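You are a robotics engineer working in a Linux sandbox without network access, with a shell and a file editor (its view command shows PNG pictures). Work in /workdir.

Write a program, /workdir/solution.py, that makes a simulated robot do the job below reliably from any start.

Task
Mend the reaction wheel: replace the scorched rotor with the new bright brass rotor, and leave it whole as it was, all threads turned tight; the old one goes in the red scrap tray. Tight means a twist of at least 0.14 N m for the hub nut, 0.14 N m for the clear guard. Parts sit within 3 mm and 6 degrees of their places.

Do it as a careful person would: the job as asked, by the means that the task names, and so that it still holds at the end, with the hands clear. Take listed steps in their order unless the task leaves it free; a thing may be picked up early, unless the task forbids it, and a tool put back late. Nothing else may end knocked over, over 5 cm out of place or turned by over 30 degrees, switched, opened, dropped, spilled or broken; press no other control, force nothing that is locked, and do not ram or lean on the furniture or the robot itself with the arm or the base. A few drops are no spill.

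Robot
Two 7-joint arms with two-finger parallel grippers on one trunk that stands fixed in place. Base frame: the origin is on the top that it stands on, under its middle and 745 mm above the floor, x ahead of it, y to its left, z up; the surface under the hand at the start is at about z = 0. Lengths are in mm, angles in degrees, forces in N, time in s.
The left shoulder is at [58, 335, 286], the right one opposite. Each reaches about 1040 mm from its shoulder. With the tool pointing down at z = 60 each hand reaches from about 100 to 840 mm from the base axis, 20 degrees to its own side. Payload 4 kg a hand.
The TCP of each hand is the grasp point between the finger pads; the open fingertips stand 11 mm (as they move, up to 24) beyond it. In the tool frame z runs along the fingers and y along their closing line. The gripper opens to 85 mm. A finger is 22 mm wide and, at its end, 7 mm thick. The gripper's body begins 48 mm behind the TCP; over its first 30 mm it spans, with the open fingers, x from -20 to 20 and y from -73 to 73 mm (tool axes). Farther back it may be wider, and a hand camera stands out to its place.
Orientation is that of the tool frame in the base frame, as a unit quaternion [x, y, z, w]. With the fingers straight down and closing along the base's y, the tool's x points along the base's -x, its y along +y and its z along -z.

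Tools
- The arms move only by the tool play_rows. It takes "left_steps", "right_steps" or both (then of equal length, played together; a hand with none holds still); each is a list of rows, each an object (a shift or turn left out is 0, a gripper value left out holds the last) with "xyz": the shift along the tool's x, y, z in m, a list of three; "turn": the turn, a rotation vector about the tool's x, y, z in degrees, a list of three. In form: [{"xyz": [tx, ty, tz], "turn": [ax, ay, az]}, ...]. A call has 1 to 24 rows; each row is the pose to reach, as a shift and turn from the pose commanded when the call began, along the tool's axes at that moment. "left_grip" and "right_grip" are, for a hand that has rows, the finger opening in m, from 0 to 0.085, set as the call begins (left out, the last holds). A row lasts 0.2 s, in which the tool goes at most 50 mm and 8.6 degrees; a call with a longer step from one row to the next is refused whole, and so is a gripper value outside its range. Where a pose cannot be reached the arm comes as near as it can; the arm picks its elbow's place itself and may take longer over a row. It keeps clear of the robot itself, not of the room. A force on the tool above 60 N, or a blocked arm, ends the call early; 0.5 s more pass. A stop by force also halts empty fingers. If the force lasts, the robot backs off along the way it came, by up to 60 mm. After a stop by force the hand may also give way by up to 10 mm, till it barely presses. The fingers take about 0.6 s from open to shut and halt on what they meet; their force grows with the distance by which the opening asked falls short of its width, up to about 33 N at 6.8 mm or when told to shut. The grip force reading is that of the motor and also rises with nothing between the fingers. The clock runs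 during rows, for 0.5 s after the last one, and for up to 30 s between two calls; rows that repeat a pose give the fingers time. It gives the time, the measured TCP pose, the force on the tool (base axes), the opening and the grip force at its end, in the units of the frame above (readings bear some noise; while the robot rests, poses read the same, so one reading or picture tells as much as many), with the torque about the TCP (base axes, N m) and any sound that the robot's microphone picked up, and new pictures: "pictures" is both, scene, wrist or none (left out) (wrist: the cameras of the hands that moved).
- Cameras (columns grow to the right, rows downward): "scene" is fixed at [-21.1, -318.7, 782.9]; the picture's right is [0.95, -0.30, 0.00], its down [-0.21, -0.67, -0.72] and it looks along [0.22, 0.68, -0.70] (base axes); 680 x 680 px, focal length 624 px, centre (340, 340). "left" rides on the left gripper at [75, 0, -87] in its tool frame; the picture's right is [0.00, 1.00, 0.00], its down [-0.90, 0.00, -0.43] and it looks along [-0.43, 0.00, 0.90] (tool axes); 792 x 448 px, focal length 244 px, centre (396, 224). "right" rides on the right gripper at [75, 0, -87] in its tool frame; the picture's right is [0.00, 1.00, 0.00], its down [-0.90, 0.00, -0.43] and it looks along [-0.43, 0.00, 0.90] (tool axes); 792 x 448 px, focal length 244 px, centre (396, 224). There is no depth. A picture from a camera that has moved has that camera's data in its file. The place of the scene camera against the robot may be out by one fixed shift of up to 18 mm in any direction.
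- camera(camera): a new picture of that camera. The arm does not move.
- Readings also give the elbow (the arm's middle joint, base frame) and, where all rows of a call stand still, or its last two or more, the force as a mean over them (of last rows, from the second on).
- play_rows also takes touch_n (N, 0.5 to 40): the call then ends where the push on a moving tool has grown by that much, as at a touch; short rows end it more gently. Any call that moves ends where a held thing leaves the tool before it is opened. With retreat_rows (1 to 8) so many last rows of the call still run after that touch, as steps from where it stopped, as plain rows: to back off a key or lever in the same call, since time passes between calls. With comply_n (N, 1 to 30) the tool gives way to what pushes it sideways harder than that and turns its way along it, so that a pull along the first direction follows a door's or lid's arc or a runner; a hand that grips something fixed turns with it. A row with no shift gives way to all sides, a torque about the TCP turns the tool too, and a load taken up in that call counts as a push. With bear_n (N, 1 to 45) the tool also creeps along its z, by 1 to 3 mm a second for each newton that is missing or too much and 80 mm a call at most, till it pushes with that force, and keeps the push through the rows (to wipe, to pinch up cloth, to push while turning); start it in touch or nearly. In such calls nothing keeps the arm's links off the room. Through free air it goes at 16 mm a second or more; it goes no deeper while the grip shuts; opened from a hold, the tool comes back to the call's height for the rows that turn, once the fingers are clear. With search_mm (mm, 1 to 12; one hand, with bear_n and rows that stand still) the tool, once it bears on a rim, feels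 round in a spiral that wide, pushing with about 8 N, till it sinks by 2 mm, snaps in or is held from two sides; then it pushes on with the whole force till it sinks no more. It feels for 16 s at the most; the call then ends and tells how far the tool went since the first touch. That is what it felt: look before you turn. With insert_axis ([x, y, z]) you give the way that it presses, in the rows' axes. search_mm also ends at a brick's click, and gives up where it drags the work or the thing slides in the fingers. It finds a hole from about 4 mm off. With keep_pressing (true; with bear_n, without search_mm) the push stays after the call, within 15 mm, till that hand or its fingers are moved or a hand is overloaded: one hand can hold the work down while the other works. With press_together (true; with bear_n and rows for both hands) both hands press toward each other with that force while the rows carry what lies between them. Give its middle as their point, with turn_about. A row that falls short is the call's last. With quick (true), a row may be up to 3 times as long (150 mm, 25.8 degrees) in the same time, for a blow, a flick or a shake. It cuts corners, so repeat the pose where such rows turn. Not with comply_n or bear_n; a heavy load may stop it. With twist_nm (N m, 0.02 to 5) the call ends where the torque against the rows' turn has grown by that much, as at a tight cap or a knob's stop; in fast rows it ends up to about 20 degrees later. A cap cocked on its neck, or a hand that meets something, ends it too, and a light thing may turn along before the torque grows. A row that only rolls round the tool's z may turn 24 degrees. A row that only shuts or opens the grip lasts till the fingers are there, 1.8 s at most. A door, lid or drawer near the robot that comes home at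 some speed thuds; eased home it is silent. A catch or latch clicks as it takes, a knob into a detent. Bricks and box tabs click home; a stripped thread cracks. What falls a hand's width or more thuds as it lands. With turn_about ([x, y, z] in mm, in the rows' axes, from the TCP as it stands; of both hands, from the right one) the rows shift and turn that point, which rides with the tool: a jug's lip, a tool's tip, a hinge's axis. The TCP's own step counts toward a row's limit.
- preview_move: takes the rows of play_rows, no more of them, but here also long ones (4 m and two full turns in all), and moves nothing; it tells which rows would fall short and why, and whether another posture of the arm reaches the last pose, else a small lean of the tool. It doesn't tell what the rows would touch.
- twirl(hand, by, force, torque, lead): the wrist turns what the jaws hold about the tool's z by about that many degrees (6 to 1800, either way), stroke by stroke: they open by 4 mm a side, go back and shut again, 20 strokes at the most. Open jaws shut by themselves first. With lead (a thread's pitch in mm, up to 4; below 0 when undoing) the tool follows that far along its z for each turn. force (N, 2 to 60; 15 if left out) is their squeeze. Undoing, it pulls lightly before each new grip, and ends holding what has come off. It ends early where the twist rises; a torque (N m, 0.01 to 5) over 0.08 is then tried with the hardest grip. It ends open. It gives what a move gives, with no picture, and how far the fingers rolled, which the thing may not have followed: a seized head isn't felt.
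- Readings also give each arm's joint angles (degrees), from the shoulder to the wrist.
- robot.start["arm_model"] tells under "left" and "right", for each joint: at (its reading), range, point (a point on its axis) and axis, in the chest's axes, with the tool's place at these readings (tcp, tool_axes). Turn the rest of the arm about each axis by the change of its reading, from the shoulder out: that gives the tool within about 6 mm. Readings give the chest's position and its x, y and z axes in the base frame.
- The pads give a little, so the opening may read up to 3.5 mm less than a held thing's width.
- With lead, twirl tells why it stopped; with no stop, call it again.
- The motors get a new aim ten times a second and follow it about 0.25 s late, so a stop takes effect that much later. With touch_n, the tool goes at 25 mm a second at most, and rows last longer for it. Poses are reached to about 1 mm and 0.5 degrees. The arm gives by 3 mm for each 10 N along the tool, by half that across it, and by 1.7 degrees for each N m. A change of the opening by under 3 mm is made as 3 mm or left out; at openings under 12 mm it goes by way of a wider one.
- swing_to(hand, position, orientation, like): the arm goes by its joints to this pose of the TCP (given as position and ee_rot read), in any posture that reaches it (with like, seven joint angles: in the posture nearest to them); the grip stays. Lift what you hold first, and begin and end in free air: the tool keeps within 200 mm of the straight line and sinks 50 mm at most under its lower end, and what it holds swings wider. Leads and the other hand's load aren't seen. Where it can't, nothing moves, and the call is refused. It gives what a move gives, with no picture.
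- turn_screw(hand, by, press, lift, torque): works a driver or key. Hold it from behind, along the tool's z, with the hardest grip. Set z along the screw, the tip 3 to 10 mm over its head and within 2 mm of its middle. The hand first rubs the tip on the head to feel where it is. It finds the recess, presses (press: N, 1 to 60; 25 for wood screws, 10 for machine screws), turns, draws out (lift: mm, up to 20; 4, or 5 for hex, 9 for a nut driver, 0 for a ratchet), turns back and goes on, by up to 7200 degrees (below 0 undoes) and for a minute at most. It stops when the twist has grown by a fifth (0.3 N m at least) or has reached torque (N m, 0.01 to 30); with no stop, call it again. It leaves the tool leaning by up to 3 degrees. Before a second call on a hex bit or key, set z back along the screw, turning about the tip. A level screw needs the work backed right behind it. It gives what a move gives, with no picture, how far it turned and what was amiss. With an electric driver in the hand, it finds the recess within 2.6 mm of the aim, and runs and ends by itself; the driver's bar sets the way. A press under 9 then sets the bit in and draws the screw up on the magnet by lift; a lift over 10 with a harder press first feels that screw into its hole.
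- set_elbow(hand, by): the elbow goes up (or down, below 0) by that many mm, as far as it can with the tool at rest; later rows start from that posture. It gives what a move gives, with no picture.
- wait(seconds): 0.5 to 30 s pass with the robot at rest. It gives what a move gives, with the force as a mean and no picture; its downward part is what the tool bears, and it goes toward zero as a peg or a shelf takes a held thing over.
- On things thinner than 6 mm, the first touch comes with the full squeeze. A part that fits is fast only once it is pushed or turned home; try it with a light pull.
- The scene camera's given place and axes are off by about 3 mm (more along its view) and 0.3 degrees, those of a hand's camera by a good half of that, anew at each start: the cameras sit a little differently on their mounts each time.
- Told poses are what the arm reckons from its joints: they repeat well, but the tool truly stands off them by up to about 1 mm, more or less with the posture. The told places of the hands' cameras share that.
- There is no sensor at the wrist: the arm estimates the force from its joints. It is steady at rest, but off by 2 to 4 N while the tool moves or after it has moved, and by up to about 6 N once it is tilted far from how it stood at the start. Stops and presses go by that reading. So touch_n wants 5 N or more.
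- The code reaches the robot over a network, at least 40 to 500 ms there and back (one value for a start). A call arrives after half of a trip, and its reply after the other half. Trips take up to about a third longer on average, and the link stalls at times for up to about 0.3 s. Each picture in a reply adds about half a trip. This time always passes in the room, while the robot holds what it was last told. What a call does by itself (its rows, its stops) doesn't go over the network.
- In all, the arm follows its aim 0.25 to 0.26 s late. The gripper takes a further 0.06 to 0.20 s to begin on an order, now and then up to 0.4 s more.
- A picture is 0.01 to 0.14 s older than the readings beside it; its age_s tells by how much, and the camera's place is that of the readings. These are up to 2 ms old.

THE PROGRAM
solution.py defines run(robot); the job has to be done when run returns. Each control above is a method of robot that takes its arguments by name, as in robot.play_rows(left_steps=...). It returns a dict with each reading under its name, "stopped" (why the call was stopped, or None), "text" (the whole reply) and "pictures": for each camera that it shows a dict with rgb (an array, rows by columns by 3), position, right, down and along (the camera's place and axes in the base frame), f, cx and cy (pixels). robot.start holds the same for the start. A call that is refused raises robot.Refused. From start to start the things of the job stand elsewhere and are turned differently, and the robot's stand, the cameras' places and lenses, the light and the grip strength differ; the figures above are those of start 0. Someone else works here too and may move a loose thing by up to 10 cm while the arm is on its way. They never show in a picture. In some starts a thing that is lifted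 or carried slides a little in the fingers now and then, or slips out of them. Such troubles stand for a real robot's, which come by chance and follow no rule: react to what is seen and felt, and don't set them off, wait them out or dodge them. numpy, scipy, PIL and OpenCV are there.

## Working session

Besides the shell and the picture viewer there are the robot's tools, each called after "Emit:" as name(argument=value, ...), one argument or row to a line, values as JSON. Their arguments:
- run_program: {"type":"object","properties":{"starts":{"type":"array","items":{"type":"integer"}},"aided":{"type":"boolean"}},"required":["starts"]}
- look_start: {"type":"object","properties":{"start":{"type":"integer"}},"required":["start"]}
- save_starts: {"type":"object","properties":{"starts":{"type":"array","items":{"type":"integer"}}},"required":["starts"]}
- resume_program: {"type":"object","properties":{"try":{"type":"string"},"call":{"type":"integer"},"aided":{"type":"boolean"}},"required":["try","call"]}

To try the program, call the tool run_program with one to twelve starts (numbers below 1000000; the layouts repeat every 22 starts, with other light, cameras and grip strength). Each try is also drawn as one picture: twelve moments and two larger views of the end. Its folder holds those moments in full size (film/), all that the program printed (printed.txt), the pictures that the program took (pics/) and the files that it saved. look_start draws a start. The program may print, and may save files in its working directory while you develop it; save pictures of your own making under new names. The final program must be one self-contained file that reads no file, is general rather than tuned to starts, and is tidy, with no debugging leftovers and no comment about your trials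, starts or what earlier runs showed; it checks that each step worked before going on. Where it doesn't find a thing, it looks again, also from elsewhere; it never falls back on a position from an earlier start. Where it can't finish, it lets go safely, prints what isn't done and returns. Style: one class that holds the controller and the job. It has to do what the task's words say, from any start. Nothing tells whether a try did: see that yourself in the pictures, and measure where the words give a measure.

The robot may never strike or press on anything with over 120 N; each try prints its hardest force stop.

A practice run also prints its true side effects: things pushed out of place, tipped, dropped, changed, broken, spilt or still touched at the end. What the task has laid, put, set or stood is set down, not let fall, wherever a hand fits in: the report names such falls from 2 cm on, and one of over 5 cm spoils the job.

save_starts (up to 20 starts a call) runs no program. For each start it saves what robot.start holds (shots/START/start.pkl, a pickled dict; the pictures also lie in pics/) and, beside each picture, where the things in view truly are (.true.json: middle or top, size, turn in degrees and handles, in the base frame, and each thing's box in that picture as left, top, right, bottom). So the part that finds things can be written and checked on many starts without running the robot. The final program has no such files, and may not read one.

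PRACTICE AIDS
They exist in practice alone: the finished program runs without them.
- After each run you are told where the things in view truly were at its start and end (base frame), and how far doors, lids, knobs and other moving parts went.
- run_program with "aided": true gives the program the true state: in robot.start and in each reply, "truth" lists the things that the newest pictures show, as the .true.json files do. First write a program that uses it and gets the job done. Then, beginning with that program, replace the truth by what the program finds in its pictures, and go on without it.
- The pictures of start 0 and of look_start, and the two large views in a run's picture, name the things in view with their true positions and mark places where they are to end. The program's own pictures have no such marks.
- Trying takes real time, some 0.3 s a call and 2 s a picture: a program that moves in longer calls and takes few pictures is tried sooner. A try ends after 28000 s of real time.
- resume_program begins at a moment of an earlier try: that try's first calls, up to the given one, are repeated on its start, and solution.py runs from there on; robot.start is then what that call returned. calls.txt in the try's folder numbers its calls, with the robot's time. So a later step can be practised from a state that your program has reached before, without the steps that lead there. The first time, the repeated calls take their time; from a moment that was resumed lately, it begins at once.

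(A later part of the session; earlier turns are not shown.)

View /workdir/tmp/sheet0.png

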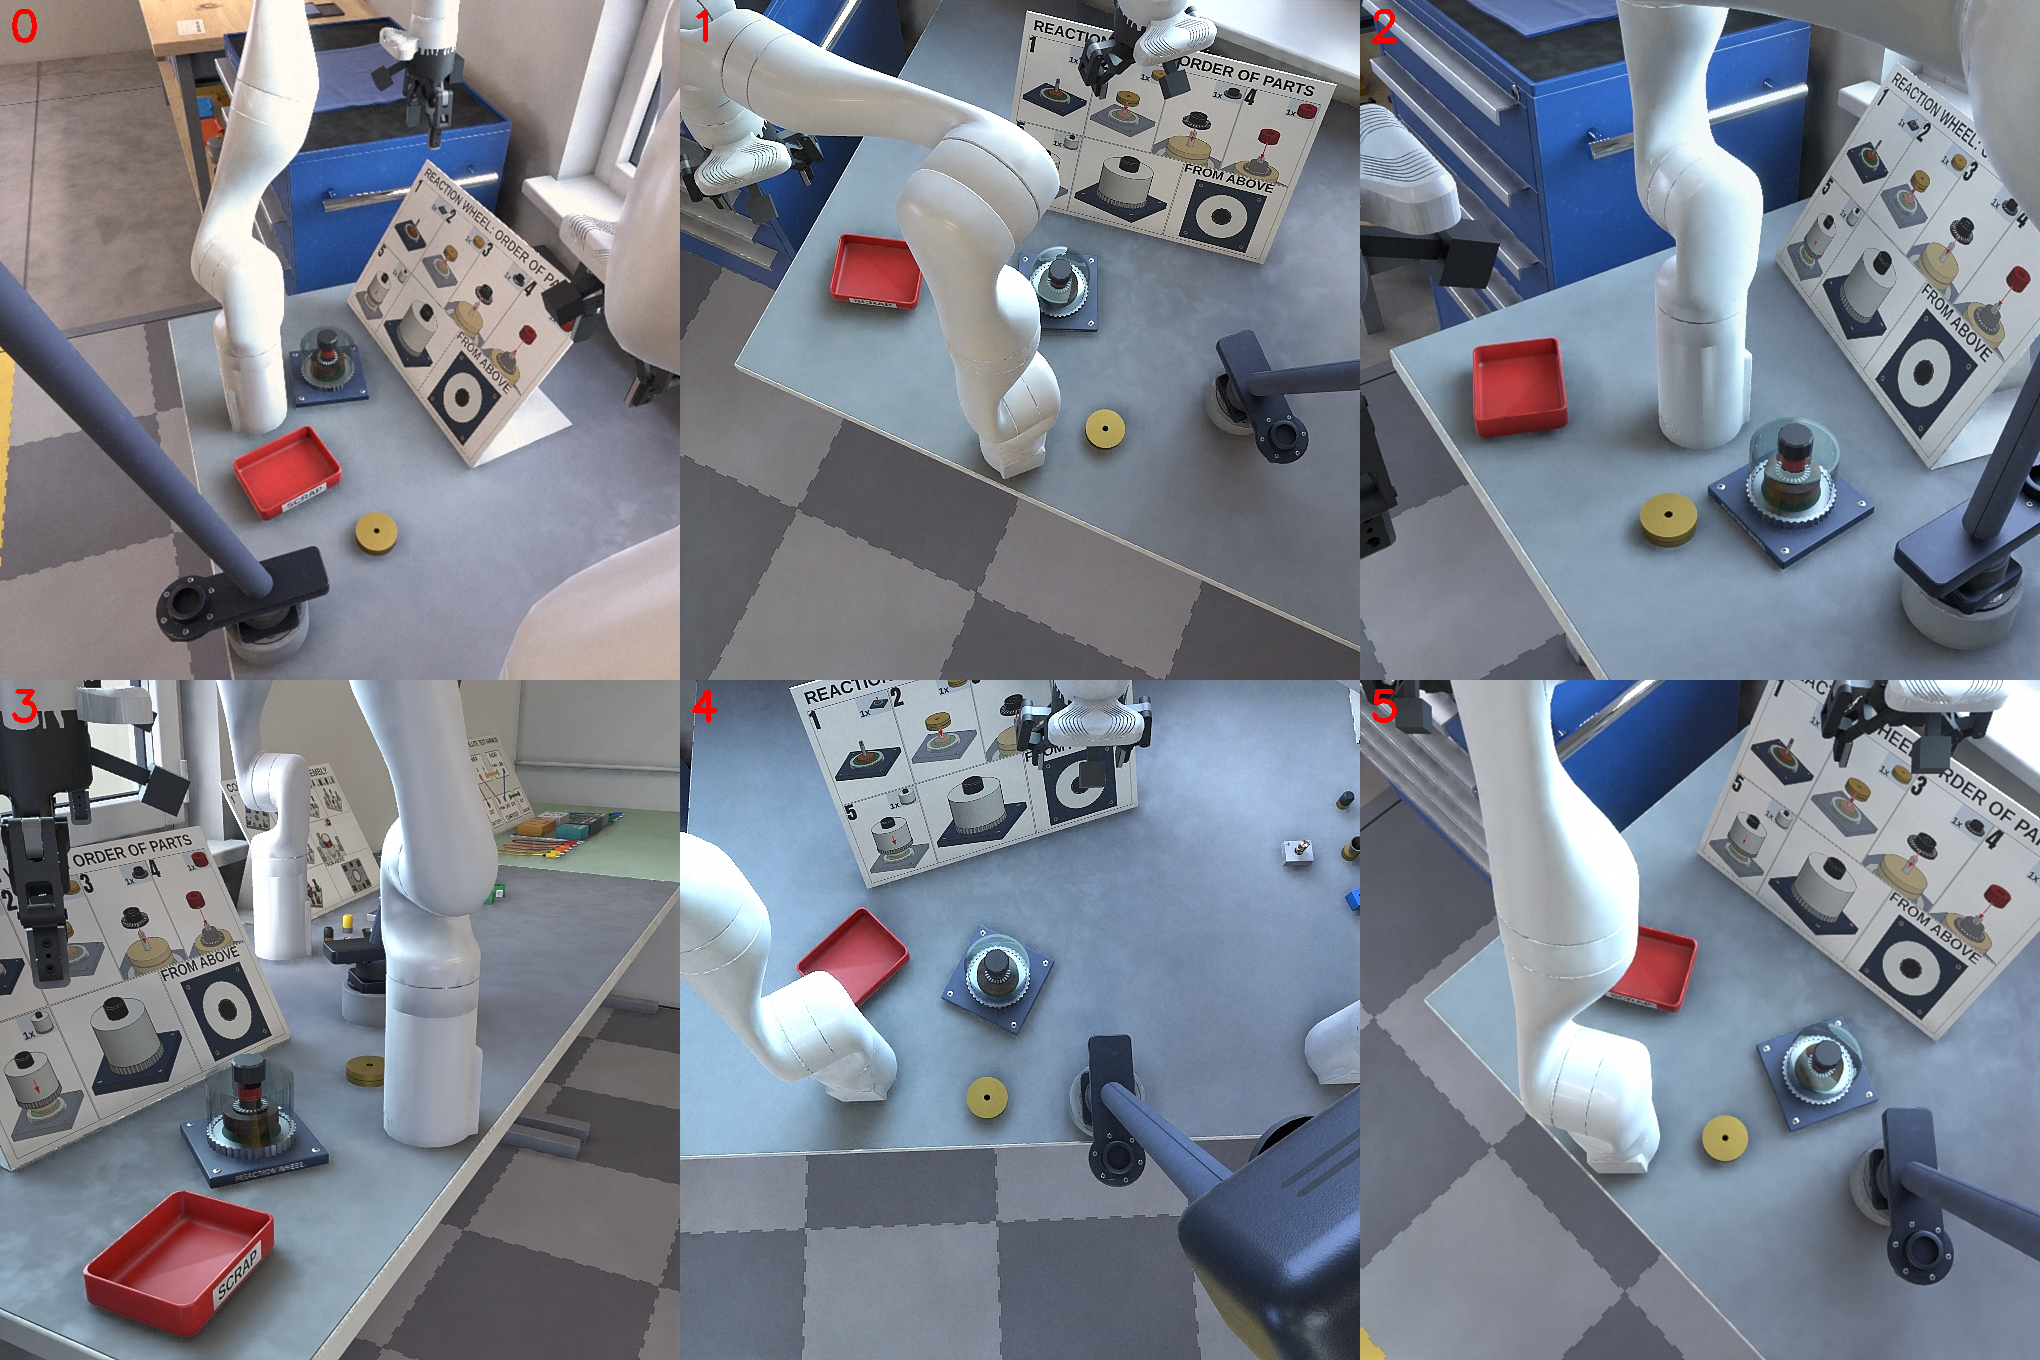

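View /workdir/tmp/sheet1.png

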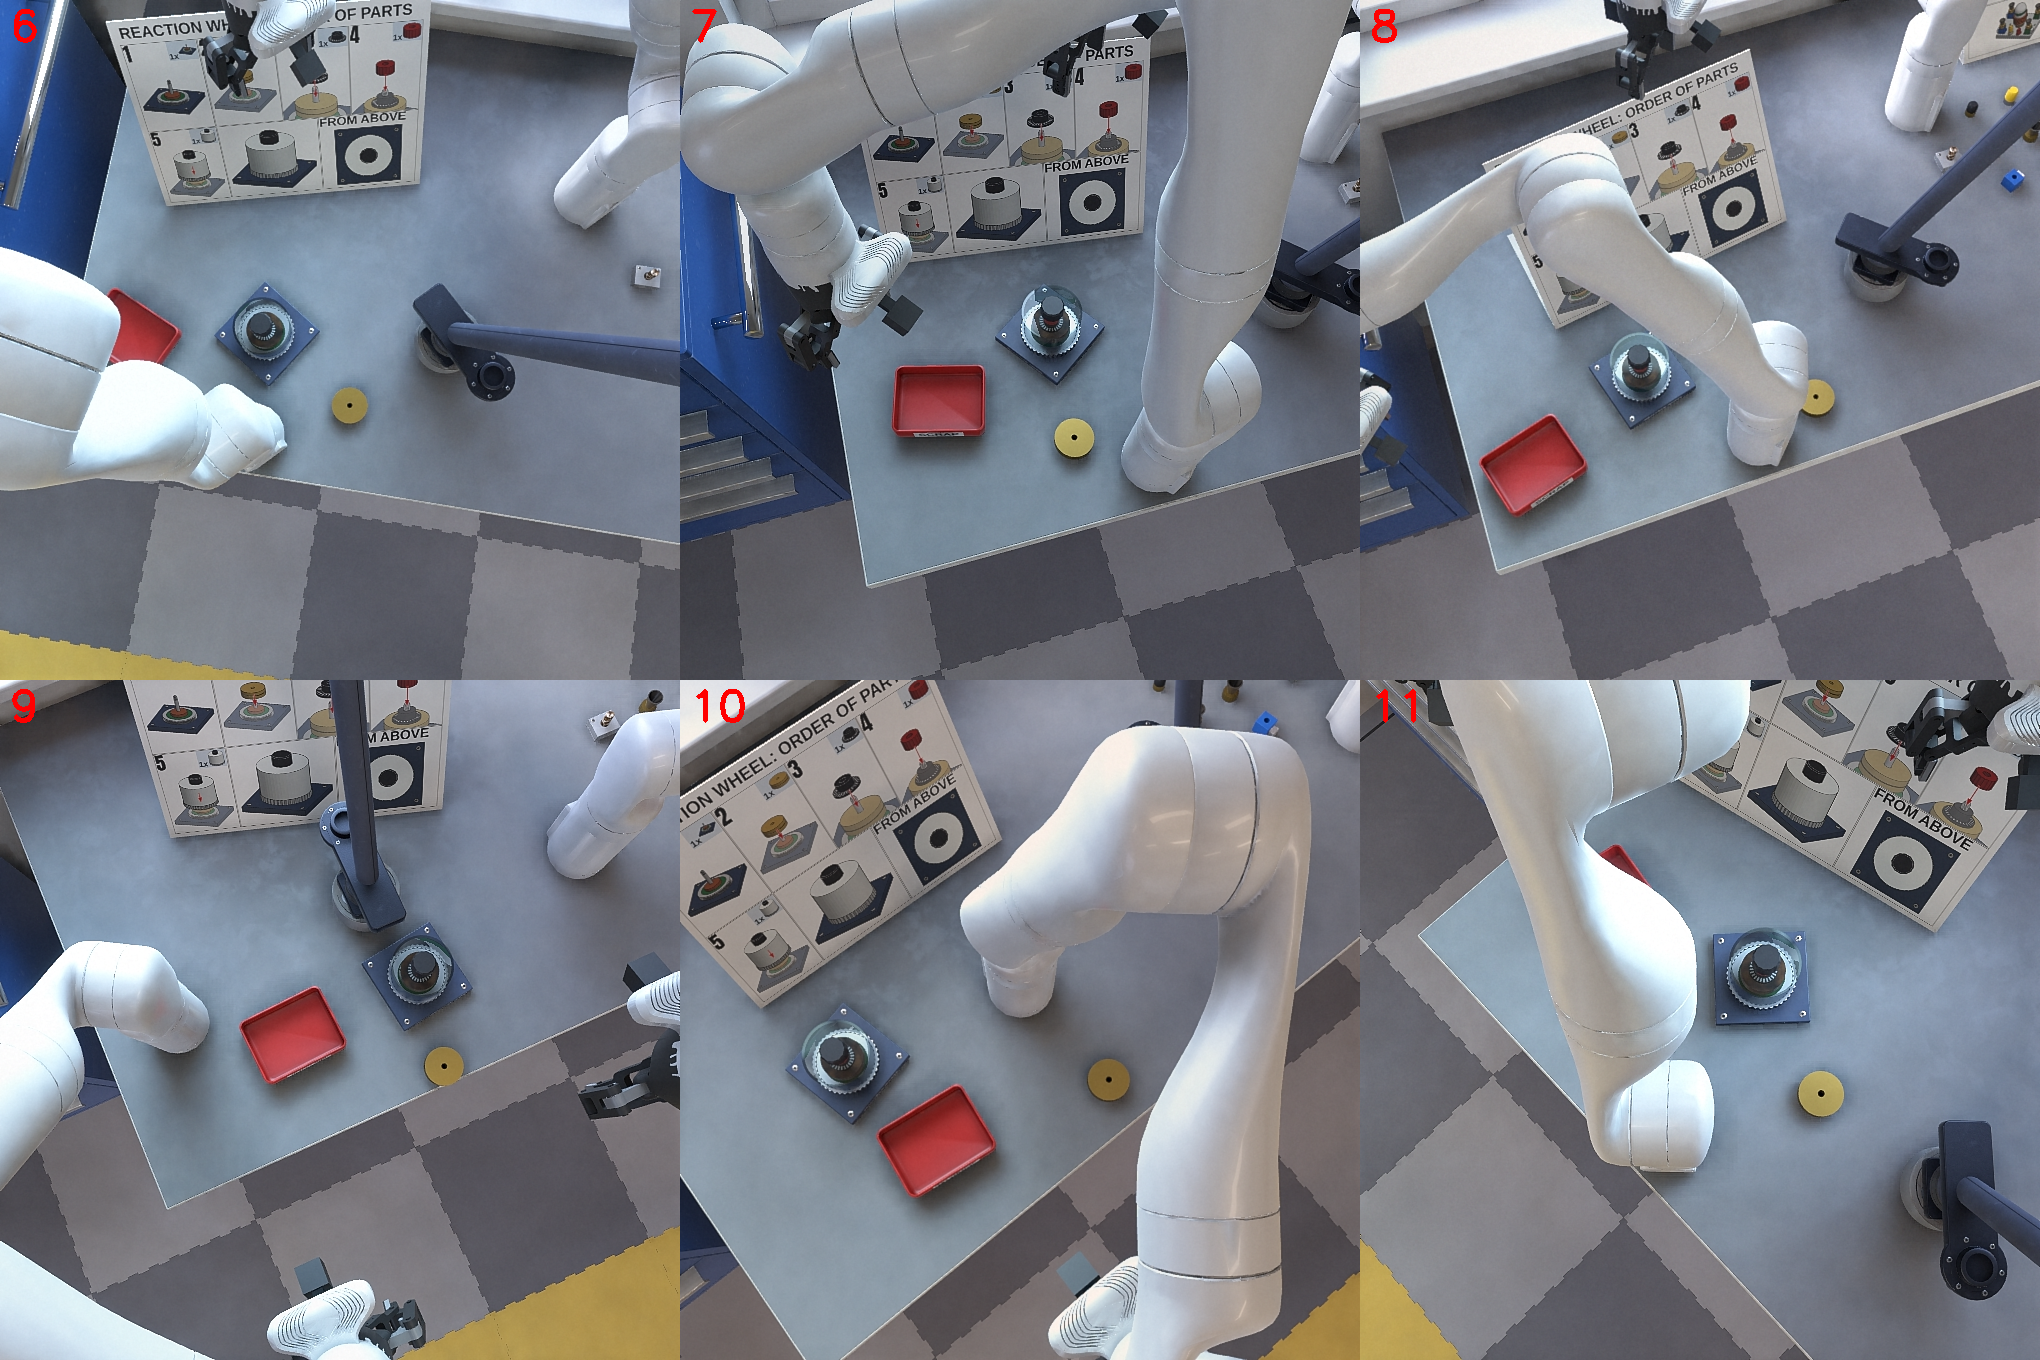

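View /workdir/tmp/sheet2.png

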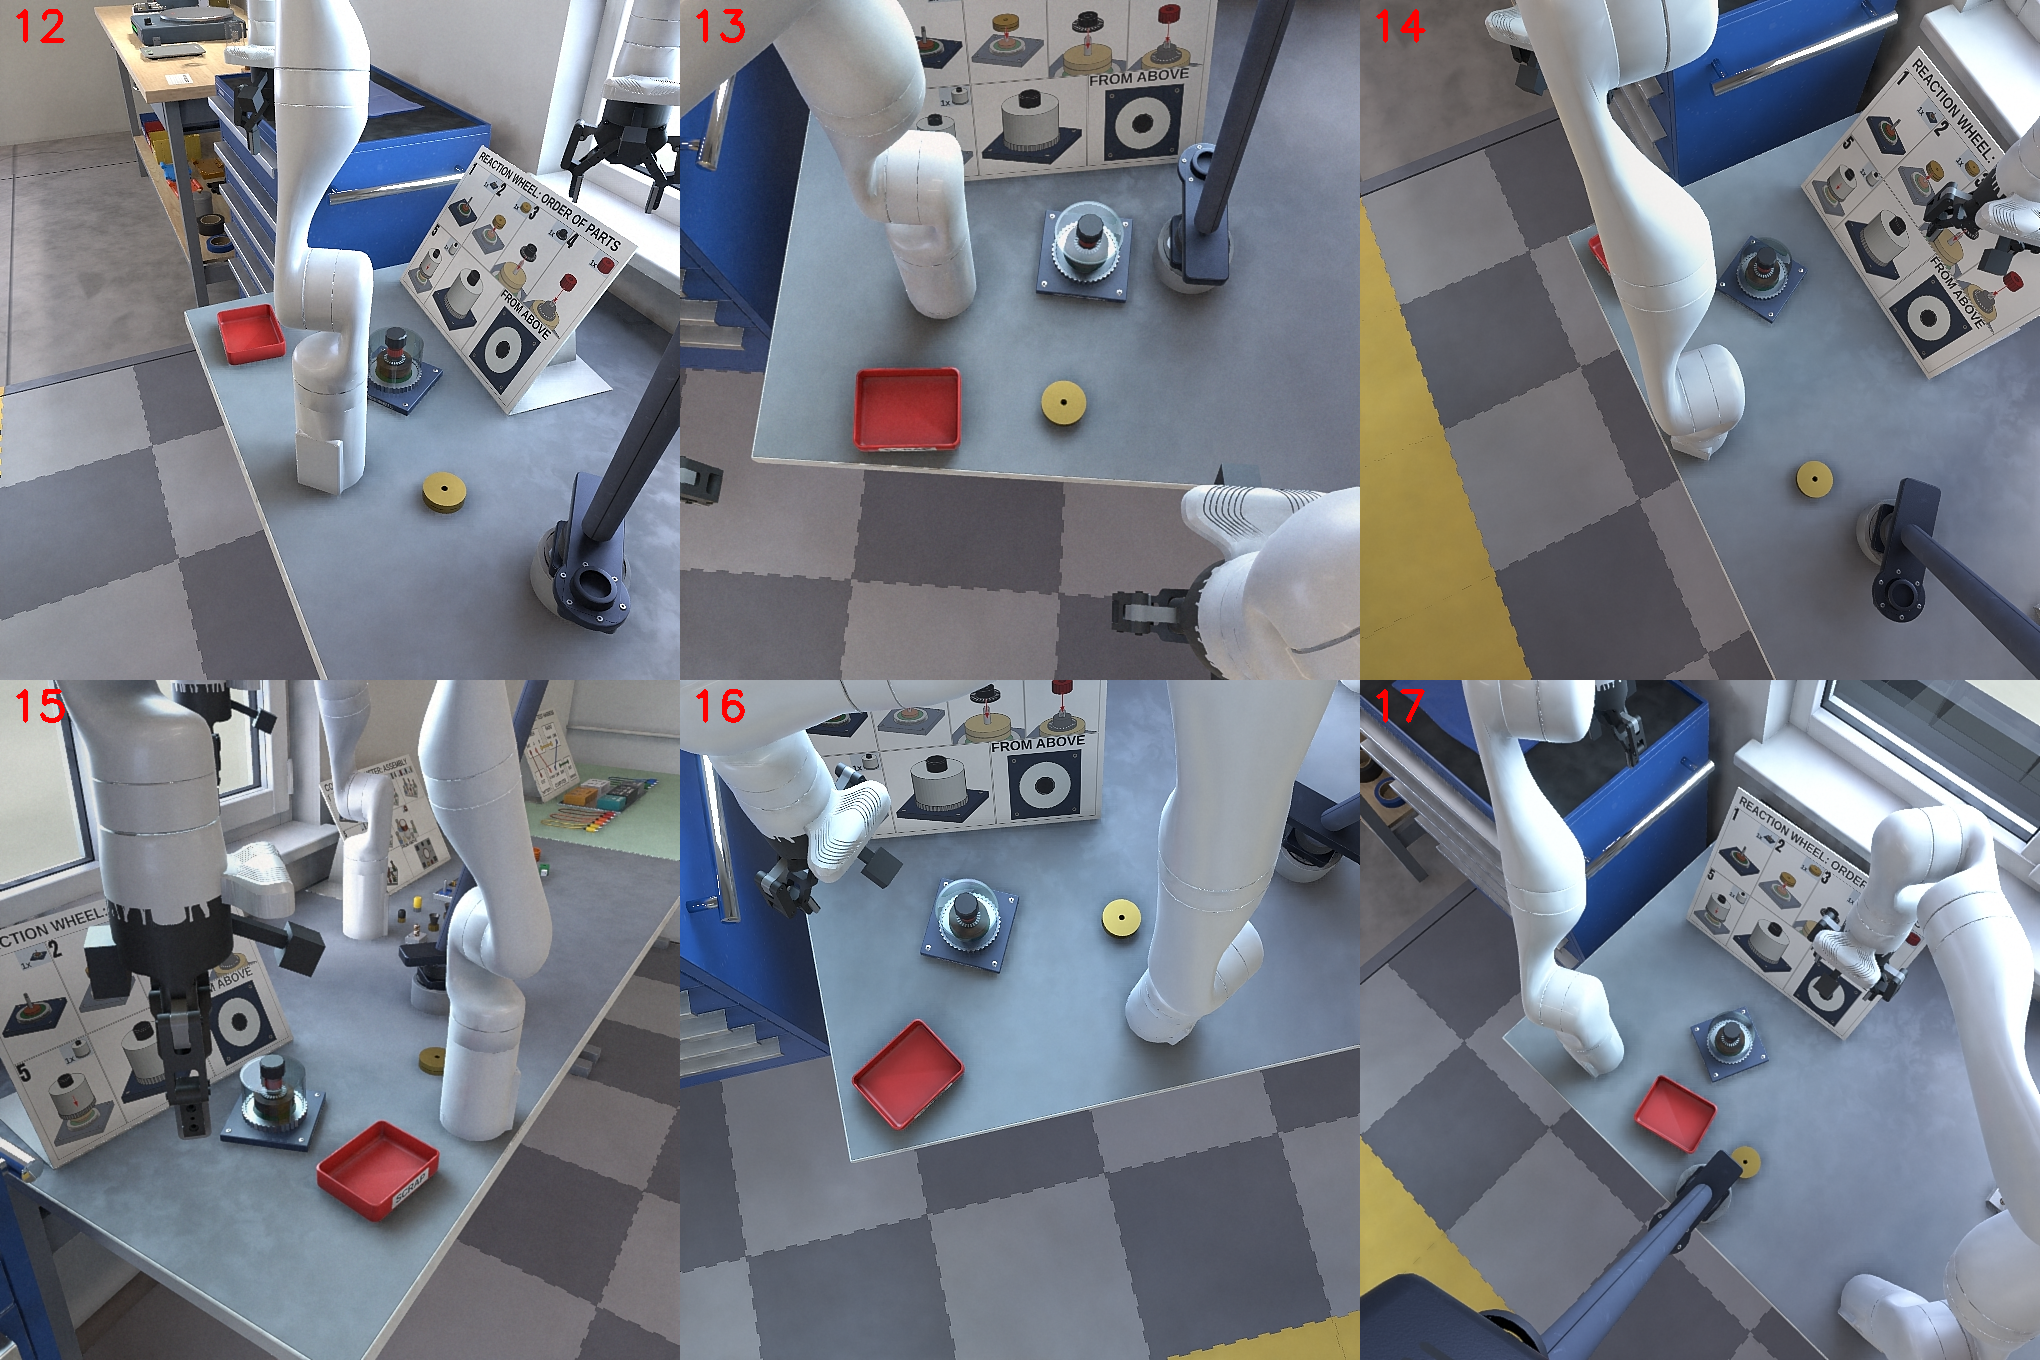

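View /workdir/tmp/sheet3.png

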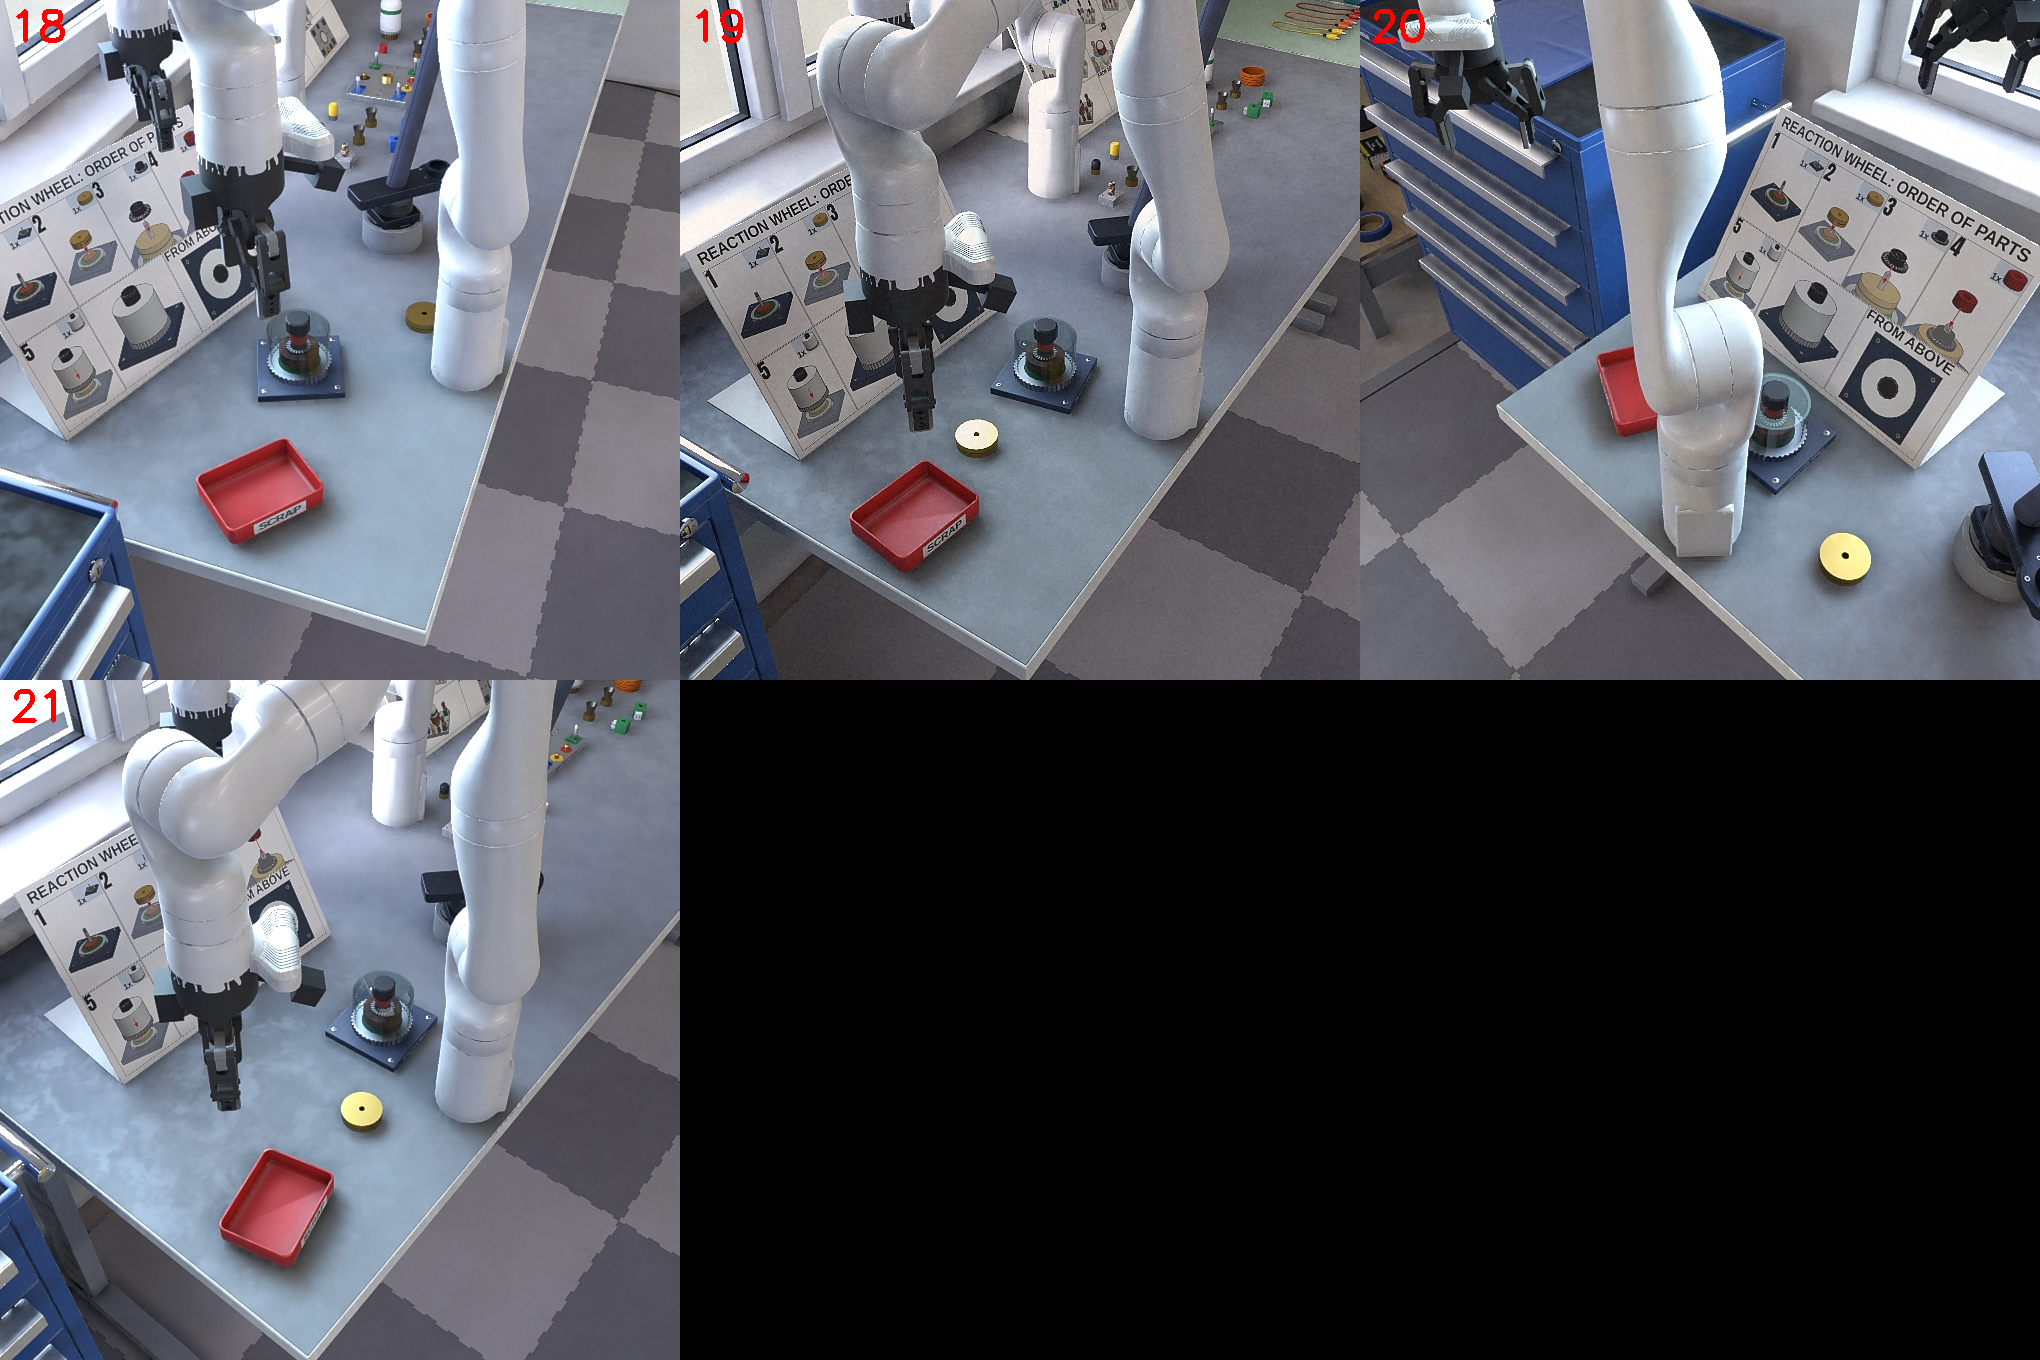

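```bash
cd /workdir; python3 -c "
import json
for i in range(22):
    d={}
    for c in ['scene','left','right']:
        for t in json.load(open(f'shots/{i}/pics/000_{c}.true.json'))['things']: d.setdefault(t['name'],t)
    print(i, end=' ')
    for n,t in d.items():
        if n in ['encoder disc','hub nut','clear guard','scorched rotor']: continue
        p=t.get('centre',t.get('top'))
        print(n[:12],[int(x) for x in p],t.get('yaw'),end=' | ')
    print()
print()
import collections
S=collections.defaultdict(set)
for i in range(22):
    for c in ['scene','left','right']:
        for t in json.load(open(f'shots/{i}/pics/000_{c}.true.json'))['things']: S[t['name']].add((tuple(t.get('size',[])),tuple(t.get('foot_top_z',[]))))
for k,v in S.items(): print(k,v)
"
```

```text
0 wheel motor  [189, 367, 34] -99.0 | bright brass [166, 67, 8] 88.0 | scrap [75, 195, 4] 14.0 | leaflet [402, 346, 133] -82.0 | bronze filte [355, -305, 22] -90.0 | microfibre c [450, 1049, 223] None | 
1 wheel motor  [249, 186, 34] -112.0 | bright brass [29, 200, 8] 84.0 | scrap [371, 427, 4] -118.0 | leaflet [383, -12, 133] -126.0 | red scrap tr [371, 427, 15] -118.0 | 
2 wheel motor  [53, -179, 34] 92.0 | bright brass [170, -223, 8] -48.0 | scrap [208, -478, 4] 67.0 | red scrap tr [208, -478, 15] 67.0 | 
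3 wheel motor  [247, 320, 34] -174.0 | bright brass [78, 194, 8] 75.0 | scrap [340, 503, 4] -132.0 | leaflet [365, 101, 133] -144.0 | red scrap tr [340, 503, 15] -132.0 | 
4 wheel motor  [179, 140, 34] -119.0 | bright brass [11, 160, 8] 31.0 | scrap [209, 342, 4] 133.0 | leaflet [474, 152, 133] -74.0 | bronze filte [355, -305, 22] -90.0 | red scrap tr [209, 342, 15] 133.0 | 
5 wheel motor  [140, 85, 34] -70.0 | bright brass [55, 203, 8] -16.0 | scrap [284, 310, 4] -105.0 | leaflet [393, 18, 133] -132.0 | red scrap tr [284, 310, 15] -105.0 | 
6 wheel motor  [179, 223, 34] -168.0 | bright brass [8, 184, 8] 39.0 | scrap [301, 400, 4] -159.0 | leaflet [426, 6, 133] -121.0 | red scrap tr [301, 400, 15] -159.0 | 
7 wheel motor  [282, 233, 34] 171.0 | bright brass [171, 362, 8] 55.0 | scrap [365, 411, 4] -149.0 | leaflet [462, 51, 133] -142.0 | red scrap tr [365, 411, 15] -149.0 | 
8 wheel motor  [258, 322, 34] -120.0 | bright brass [4, 240, 8] 62.0 | scrap [337, 516, 4] -119.0 | leaflet [370, 82, 133] -126.0 | red scrap tr [337, 516, 15] -119.0 | 
9 wheel motor  [140, 21, 34] 98.0 | bright brass [278, 0, 8] 72.0 | scrap [148, -182, 4] 93.0 | red scrap tr [148, -182, 15] 93.0 | 
10 wheel motor  [1, -583, 34] 104.0 | bright brass [239, -321, 8] 146.0 | scrap [161, -551, 4] 83.0 | red scrap tr [161, -551, 15] 83.0 | 
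11 wheel motor  [261, 220, 34] -177.0 | bright brass [112, 146, 8] 42.0 | scrap [354, 411, 4] -144.0 | leaflet [519, 118, 133] -122.0 | red scrap tr [354, 411, 15] -144.0 | 
12 wheel motor  [265, 308, 34] -102.0 | bright brass [66, 172, 8] 22.0 | scrap [276, 576, 4] -140.0 | leaflet [472, 185, 133] -139.0 | red scrap tr [276, 576, 15] -140.0 | 
13 wheel motor  [6, -141, 34] 87.0 | bright brass [212, -161, 8] -111.0 | scrap [233, -354, 4] 95.0 | red scrap tr [233, -354, 15] 95.0 | 
14 wheel motor  [344, 312, 34] -105.0 | bright brass [40, 132, 8] -12.0 | scrap [306, 542, 4] -125.0 | leaflet [474, 79, 133] -134.0 | red scrap tr [306, 542, 15] -125.0 | 
15 wheel motor  [330, 275, 34] -112.0 | bright brass [67, 192, 8] 27.0 | scrap [218, 415, 4] -144.0 | leaflet [501, 124, 133] -144.0 | red scrap tr [218, 415, 15] -144.0 | 
16 wheel motor  [358, 367, 34] -162.0 | bright brass [175, 240, 8] -117.0 | scrap [309, 598, 4] -104.0 | leaflet [508, 171, 133] -142.0 | red scrap tr [309, 598, 15] -104.0 | 
17 wheel motor  [243, 153, 34] -116.0 | bright brass [93, -20, 8] -10.0 | scrap [70, 134, 4] 103.0 | leaflet [492, 202, 133] -88.0 | microfibre c [450, 949, 223] None | top tool che [344, 950, 112] None | red scrap tr [70, 134, 15] 103.0 | 
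18 wheel motor  [271, 233, 34] -111.0 | bright brass [59, 214, 8] 36.0 | scrap [406, 423, 4] -174.0 | leaflet [458, 48, 133] -153.0 | red scrap tr [406, 423, 15] -174.0 | 
19 wheel motor  [195, 220, 34] -123.0 | bright brass [312, 331, 8] -27.0 | scrap [406, 453, 4] -143.0 | leaflet [449, 111, 133] -139.0 | red scrap tr [406, 453, 15] -143.0 | 
20 wheel motor  [175, 239, 34] -46.0 | bright brass [2, 174, 8] -65.0 | scrap [254, 404, 4] -164.0 | leaflet [344, 119, 133] -142.0 | red scrap tr [254, 404, 15] -164.0 | 
21 wheel motor  [162, 194, 34] -132.0 | bright brass [211, 346, 8] -18.0 | scrap [334, 483, 4] -122.0 | leaflet [438, 51, 133] -140.0 | red scrap tr [334, 483, 15] -122.0 | 

wheel motor base {((120.0, 120.0, 68.0), (0.0, 68.0))}
bright brass rotor {((56.0, 56.0, 16.0), (0.0, 16.0))}
encoder disc {((36.0, 36.0, 13.0), (46.0, 59.0))}
hub nut {((24.0, 24.0, 12.0), (59.0, 71.0))}
clear guard {((90.0, 90.0, 86.0), (12.0, 98.0))}
scorched rotor {((56.0, 56.0, 16.0), (30.0, 46.0))}
scrap {((124.0, 94.0), ())}
leaflet {((420.0, 193.0, 265.0), (0.0, 265.0))}
bronze filter {((12.0, 12.0, 36.0), (4.0, 40.0))}
microfibre cloth {((), ())}
red scrap tray {((130.0, 100.0, 30.0), (0.0, 30.0))}
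top tool chest drawer {((), ())}
```

```bash
cd /workdir; mkdir -p dev; cat > dev/common.py <<'EOF'
import pickle, json, numpy as np, cv2
from scipy.spatial.transform import Rotation as Rot
def load(i):
    return pickle.load(open(f'/workdir/shots/{i}/start.pkl','rb'))
def truth(i):
    d={}
    for c in ['scene','left','right']:
        for t in json.load(open(f'/workdir/shots/{i}/pics/000_{c}.true.json'))['things']: d.setdefault(t['name'],t)
    return d
def project(p,P):
    d=np.asarray(P,float)-p['position']
    z=d@p['along']
    return np.stack([p['cx']+p['f']*(d@p['right'])/z,p['cy']+p['f']*(d@p['down'])/z],-1)
def ray(p,u,v):
    return np.asarray(p['along'])+np.asarray(p['right'])*(u-p['cx'])/p['f']+np.asarray(p['down'])*(v-p['cy'])/p['f']
def loadpic(path):
    p={k:(np.array(v) if isinstance(v,list) else v) for k,v in json.load(open(path[:-4]+'.json')).items()}
    p['rgb']=cv2.imread(path)[:,:,::-1].copy()
    return p
EOF
cat > dev/t1.py <<'EOF'
from common import *
# canonical model at zero angles
for i in [0,2,9]:
  s=load(i)
  for h in ['left','right']:
    m=s['arm_model'][h]
    P=np.array(m['point']);A=np.array(m['axis']);q=np.array(m['at']);tcp=np.array(m['tcp']);T=np.array(m['tool_axes']).T
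    for k in range(7):
        R=Rot.from_rotvec(-np.radians(q[k])*A[k]/np.linalg.norm(A[k])).as_matrix()
        P[k+1:]=(P[k+1:]-P[k])@R.T+P[k];A[k+1:]=A[k+1:]@R.T;tcp=R@(tcp-P[k])+P[k];T=R@T
    np.set_printoptions(precision=2,suppress=True,linewidth=200)
    if i==0: print(h,'\n',np.hstack([P,A]),tcp,T.round(3))
    else: print(h,P[[1,3,5]].ravel(),tcp)
for i in range(22):
    s=load(i);t=truth(i)
    o=[]
    for n in ['wheel motor base','bright brass rotor','scrap']:
        p=np.array(t[n].get('centre',t[n].get('top')))[:2]
        o.append('%s L%3d R%3d M%3d'%(n[:6],np.hypot(*(p-[60,330])),np.hypot(*(p-[60,-330])),np.hypot(*p)))
    print('%2d'%i,' | '.join(o),s['left_joint angles'],s['right_joint angles'])
EOF
cd dev; python3 t1.py
```

```text
left 
 [[  60.    330.   -128.3     0.      0.     -1.  ]
 [  59.99  335.37    0.     -0.      1.      0.  ]
 [  59.94  341.74  210.37   -0.      0.      1.  ]
 [  59.93  335.35  420.8    -0.      1.     -0.  ]
 [  59.96  328.95  629.25   -0.      0.      1.  ]
 [  59.92  328.84  735.2    -0.      1.     -0.  ]
 [  59.93  328.68  902.6    -0.     -0.      1.  ]] [  59.89  328.71 1044.7 ] [[-1.  0. -0.]
 [-0. -1. -0.]
 [-0. -0.  1.]]
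right 
 [[  60.   -330.   -128.3     0.      0.      1.  ]
 [  59.99 -335.38    0.     -0.      1.      0.  ]
 [  60.05 -341.77  210.4    -0.      0.     -1.  ]
 [  60.   -335.36  420.75   -0.      1.      0.  ]
 [  60.03 -329.03  629.18   -0.     -0.     -1.  ]
 [  60.05 -328.81  735.15   -0.      1.      0.  ]
 [  60.06 -328.6   902.55   -0.      0.     -1.  ]] [  60.13 -328.59 1044.65] [[-1. -0.  0.]
 [ 0. -1. -0.]
 [ 0. -0.  1.]]
left [ 60.   335.38   0.    59.87 335.4  420.79  59.85 328.85 735.18] [  59.76  328.61 1044.68]
right [  59.99 -335.4    -0.     59.96 -335.36  420.83   59.98 -328.84  735.23] [  60.05 -328.74 1044.73]
left [ 60.04 335.34   0.    60.02 335.37 420.85  60.07 328.79 735.16] [  60.03  328.63 1044.66]
right [  59.98 -335.33    0.     60.05 -335.36  420.8    60.09 -328.84  735.18] [  60.3  -328.8  1044.68]
 0 wheel  L134 R708 M412 | bright L283 R410 M179 | scrap L135 R525 M208 [-24.1, 23.5, 19.3, 80.5, -7.8, 77.4, -136.3] [46.6, 20.9, -0.1, 75.4, 0.0, 83.7, 133.2]
 1 wheel  L237 R549 M310 | bright L133 R530 M202 | scrap L325 R818 M565 [-10.8, 5.7, 23.9, 90.3, -2.3, 84.5, -145.3] [50.6, 25.3, 0.1, 70.5, -0.1, 84.2, 129.6]
 2 wheel  L509 R151 M186 | bright L563 R153 M280 | scrap L821 R209 M521 [46.5, 37.0, 4.1, 39.9, -2.5, 103.1, 136.2] [-0.9, 6.3, 31.8, 89.5, -3.4, 85.0, -147.1]
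 3 wheel  L187 R676 M404 | bright L137 R524 M209 | scrap L329 R878 M607 [2.6, 15.1, 38.8, 96.9, -9.9, 71.4, -141.6] [47.2, 21.8, 0.3, 80.0, -0.2, 78.2, 133.2]
 4 wheel  L224 R484 M227 | bright L176 R492 M160 | scrap L149 R688 M400 [-26.8, 16.2, 17.0, 81.4, -4.7, 83.2, -136.4] [48.9, 25.8, 0.0, 83.1, 0.1, 71.1, 131.0]
 5 wheel  L257 R422 M163 | bright L127 R533 M210 | scrap L224 R678 M420 [15.7, 19.2, 52.3, 91.9, -15.6, 76.5, -141.2] [53.4, 25.0, 5.1, 69.4, -2.3, 85.6, 131.4]
 6 wheel  L160 R565 M285 | bright L154 R516 M184 | scrap L250 R768 M500 [-2.0, 5.5, 33.3, 94.3, -3.1, 81.1, -144.3] [50.0, 23.8, 1.5, 73.7, -0.6, 82.5, 131.4]
 7 wheel  L242 R605 M365 | bright L115 R700 M400 | scrap L315 R801 M549 [33.1, 15.8, 67.2, 99.5, -15.2, 74.7, -142.7] [47.2, 22.0, 0.0, 78.9, 0.0, 79.1, 132.8]
 8 wheel  L198 R681 M412 | bright L106 R572 M240 | scrap L333 R890 M616 [-24.2, 26.6, 22.8, 74.1, -10.1, 81.2, -133.6] [47.5, 22.0, -0.2, 74.2, 0.0, 83.8, 132.3]
 9 wheel  L319 R360 M141 | bright L395 R395 M278 | scrap L519 R172 M234 [17.0, 10.1, -24.2, 84.5, 4.1, 86.2, 138.9] [-30.2, 33.3, -68.2, 87.8, 31.2, 80.0, 139.8]
10 wheel  L914 R259 M583 | bright L675 R179 M400 | scrap L886 R242 M574 [36.8, 38.1, -22.1, 43.6, 13.7, 100.0, 127.9] [2.4, 18.8, 39.0, 86.6, -11.9, 78.8, -142.6]
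11 wheel  L229 R585 M341 | bright L191 R478 M184 | scrap L304 R797 M542 [-0.4, 17.9, 32.6, 87.3, -9.8, 77.7, -146.3] [51.5, 25.1, 1.9, 70.3, -0.8, 84.6, 130.3]
12 wheel  L206 R670 M406 | bright L158 R502 M184 | scrap L327 R931 M638 [-14.2, 12.3, 25.6, 92.9, -5.4, 75.9, -139.4] [51.8, 25.6, 1.8, 71.7, -0.8, 82.6, 129.9]
13 wheel  L474 R196 M141 | bright L513 R227 M266 | scrap L705 R174 M423 [32.3, 38.8, -32.5, 45.5, 19.9, 99.7, 124.8] [-0.3, 8.0, 32.6, 90.8, -4.3, 82.4, -146.8]
14 wheel  L284 R702 M464 | bright L199 R462 M137 | scrap L324 R906 M622 [-36.4, 21.8, 7.2, 83.1, -2.8, 75.3, -136.3] [54.0, 28.1, 4.5, 79.4, -2.2, 72.6, 130.7]
15 wheel  L275 R662 M429 | bright L138 R522 M203 | scrap L179 R761 M468 [-22.1, 22.1, 26.7, 77.6, -9.9, 82.6, -131.5] [50.7, 23.5, 2.8, 62.7, -1.1, 93.8, 131.8]
16 wheel  L300 R758 M512 | bright L146 R581 M297 | scrap L365 R960 M673 [14.5, 14.2, 45.5, 89.5, -10.2, 80.6, -148.4] [47.5, 21.2, 0.9, 75.5, -0.3, 83.3, 133.4]
17 wheel  L254 R516 M287 | bright L351 R311 M 95 | scrap L196 R464 M151 [-26.0, 23.0, 17.2, 80.0, -6.8, 78.0, -136.7] [52.1, 26.5, 2.3, 75.4, -1.2, 78.1, 130.0]
18 wheel  L232 R601 M357 | bright L116 R544 M221 | scrap L358 R828 M586 [16.6, 7.4, 40.6, 92.1, -4.8, 82.3, -155.5] [47.2, 22.1, 0.0, 80.0, -0.1, 77.9, 132.9]
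19 wheel  L174 R566 M293 | bright L252 R707 M454 | scrap L367 R856 M608 [-9.3, 14.1, 30.5, 93.6, -7.4, 74.3, -138.9] [50.3, 24.6, 0.5, 69.0, -0.2, 86.3, 130.2]
20 wheel  L146 R580 M296 | bright L166 R507 M174 | scrap L207 R759 M477 [-16.8, 18.1, 25.8, 87.7, -8.1, 76.0, -136.7] [49.0, 22.5, 1.2, 64.4, -0.5, 93.1, 132.1]
21 wheel  L170 R533 M252 | bright L151 R692 M405 | scrap L313 R857 M587 [-0.1, 6.4, 34.2, 95.4, -3.8, 79.2, -145.1] [49.5, 23.8, 1.2, 76.1, -0.6, 80.2, 131.6]
```

```bash
cd /workdir/dev; cat > t2.py <<'EOF'
from common import *
def tri(obs):
    A=np.zeros((3,3));b=np.zeros(3)
    for i,u,v in obs:
        p=load(i)['pictures']['scene'];d=ray(p,u,v);d/=np.linalg.norm(d)
        M=np.eye(3)-np.outer(d,d);A+=M;b+=M@p['position']
    return np.linalg.solve(A,b)
# ring centre on the plate
print('ring',tri([(0,186,601),(1,1283-680,437),(4,1122-680,1158-680),(5,1924-1360,1251-680),(6,494,381),(9,340,821-680),(12,594,582)]))
print('pole foot',tri([(0,259,583),(1,1256-680,381),(4,1113-680,1090-680),(5,1910-1360,1176-680),(6,455,335),(9,365,878-680),(12,597,535)]))
# pole planes
for i,a,b in [(0,(259,583),(0,288)),(1,(576,381),(680,374)),(5,(550,496),(680,533)),(6,(455,335),(680,361)),(9,(365,198),(350,0)),(12,(597,535),(680,355)),(8,(528,245),(680,118)),(13,(527,225),(590,0))]:
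    p=load(i)['pictures']['scene'];n=np.cross(ray(p,*a),ray(p,*b));n/=np.linalg.norm(n)
    print(i,n.round(3),(n@p['position']).round(1))
    try: N.append(n);D.append(n@p['position'])
    except NameError: N=[n];D=[n@p['position']]
N=np.array(N);D=np.array(D)
for z in [100,300,500,700,900]:
    print(z,np.linalg.lstsq(N[:,:2],D-N[:,2]*z,rcond=None)[:2])
EOF
python3 t2.py
```

```text
ring [-84.95504767   4.87494096 125.53492038]
pole foot [ -4.29982882   5.29124223 105.85774414]
0 [0.88  0.426 0.211] 10.8
1 [-0.928  0.277 -0.247] -29.3
5 [-0.944  0.274 -0.182] -4.1
6 [-0.723  0.669 -0.175] -13.8
9 [0.341 0.938 0.061] 8.4
12 [-0.24  -0.97  -0.033] -12.1
8 [-0.889  0.376 -0.261] -26.8
13 [0.253 0.963 0.092] 22.0
100 (array([-3.18465246,  6.27088797]), array([395.14306885]))
300 (array([-52.06502003,   7.73067343]), array([207.59705341]))
500 (array([-100.9453876 ,    9.19045889]), array([551.44968244]))
700 (array([-149.82575517,   10.65024435]), array([1426.70095592]))
900 (array([-198.70612275,   12.11002981]), array([2833.35087387]))
```

```bash
cd /workdir; cat > dev/base0.py <<'EOF'
import numpy as np, cv2, pickle, time
from scipy.spatial.transform import Rotation as Rot
np.set_printoptions(precision=2,suppress=True,linewidth=200)
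def down(yaw):
    return Rot.from_euler('z',yaw,degrees=True)*Rot.from_quat([0,1,0,0])
class B:
    def __init__(s,robot):
        s.r=robot; s.st=robot.start; s.n=0
    def pos(s,h): return np.array(s.st[h+'_position'],float)
    def rot(s,h): return Rot.from_quat(s.st[h+'_ee_rot'])
    def yaw(s,h):
        x=s.rot(h).apply([-1,0,0]); return np.degrees(np.arctan2(x[1],x[0]))
    def show(s,tag,h):
        t=s.st
        print(f"[{tag}] t={t['time']} p={s.pos(h)} yaw={s.yaw(h):.1f} F={t[h+'_wrist_force']} T={t[h+'_wrist_torque']} w={t[h+'_gripper_width']} g={t[h+'_grip_force']} q={t[h+'_joint angles']} stop={t['stopped']}")
        known=('time','left_','right_','chest ')
        for l in t['text'].split('\n'):
            if not l.startswith(known): print('     >',l[:600])
    def rows(s,h,p,R,step=40,ang=8,n=None):
        R0=s.rot(h); d=R0.inv().apply(np.asarray(p,float)-s.pos(h)); rv=(R0.inv()*R).as_rotvec(degrees=True)
        n=n or int(max(1,np.ceil(np.linalg.norm(d)/step),np.ceil(np.linalg.norm(rv)/ang)))
        return [{'xyz':list(d*k/n/1000),'turn':list(rv*k/n)} for k in range(1,n+1)]
    def play(s,h,rows,grip=None,tag='play',**kw):
        a={h+'_steps':rows}
        if grip is not None: a[h+'_grip']=grip/1000
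        s.st=s.r.play_rows(**a,**kw); s.show(tag,h); return s.st
    def go(s,h,p,yaw=None,grip=None,step=40,R=None,hold=0,**kw):
        R=R if R is not None else (s.rot(h) if yaw is None else down(yaw))
        rows=s.rows(h,p,R,step)
        rows=rows+[rows[-1]]*hold
        return s.play(h,rows,grip,tag='go',**kw)
    def grip(s,h,w,n=4): return s.play(h,[{}]*n,w,tag='grip')
    def pic(s,c,name):
        r=s.r.camera(camera=c); p=r['pictures'][c]
        pickle.dump({'pic':p,'st':{k:v for k,v in r.items() if k!='pictures'}},open(name+'.pkl','wb'))
        return p
    def call(s,name,h,**kw):
        s.st=getattr(s.r,name)(hand=h,**kw); s.show(name+str(kw),h); return s.st
EOF
cat dev/base0.py > solution.py; cat >> solution.py <<'EOF'
def run(robot):
    b=B(robot);h='right'
    T={t['name']:t for t in robot.start['truth']} if isinstance(robot.start['truth'],list) else None
    print(type(robot.start['truth']), [m for m in dir(robot) if not m.startswith('_')])
    w=np.array(T['wheel motor base']['centre'][:2])
    r=robot.preview_move(right_steps=b.rows(h,[*w,200],down(0),n=3)); print(r['text'], r.keys())
    r=robot.preview_move(right_steps=b.rows(h,[55,203,20],down(0),n=6)); print(r['text'])
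    r=robot.preview_move(right_steps=b.rows(h,[0,0,100],down(0),n=6)); print(r['text'])
    b.go(h,[230,60,300],0)
    b.go(h,[230,60,250],R=down(-42)*Rot.from_euler('y',-20,degrees=True))
    b.pic(h,'leaf')
    b.go(h,[*w,200],0); b.pic(h,'a')
    b.go(h,[*w,130],0); b.pic(h,'b')
    b.go(h,[*w,115],60); b.pic(h,'c')
    b.go(h,[*w,115],120); b.pic(h,'d')
    b.go(h,[w[0]+10,w[1]-50,120],90); b.pic(h,'e')
    b.pic('scene','s')
    print(b.st['text']); print(b.st.keys())
EOF
```

```text
(no output)
```

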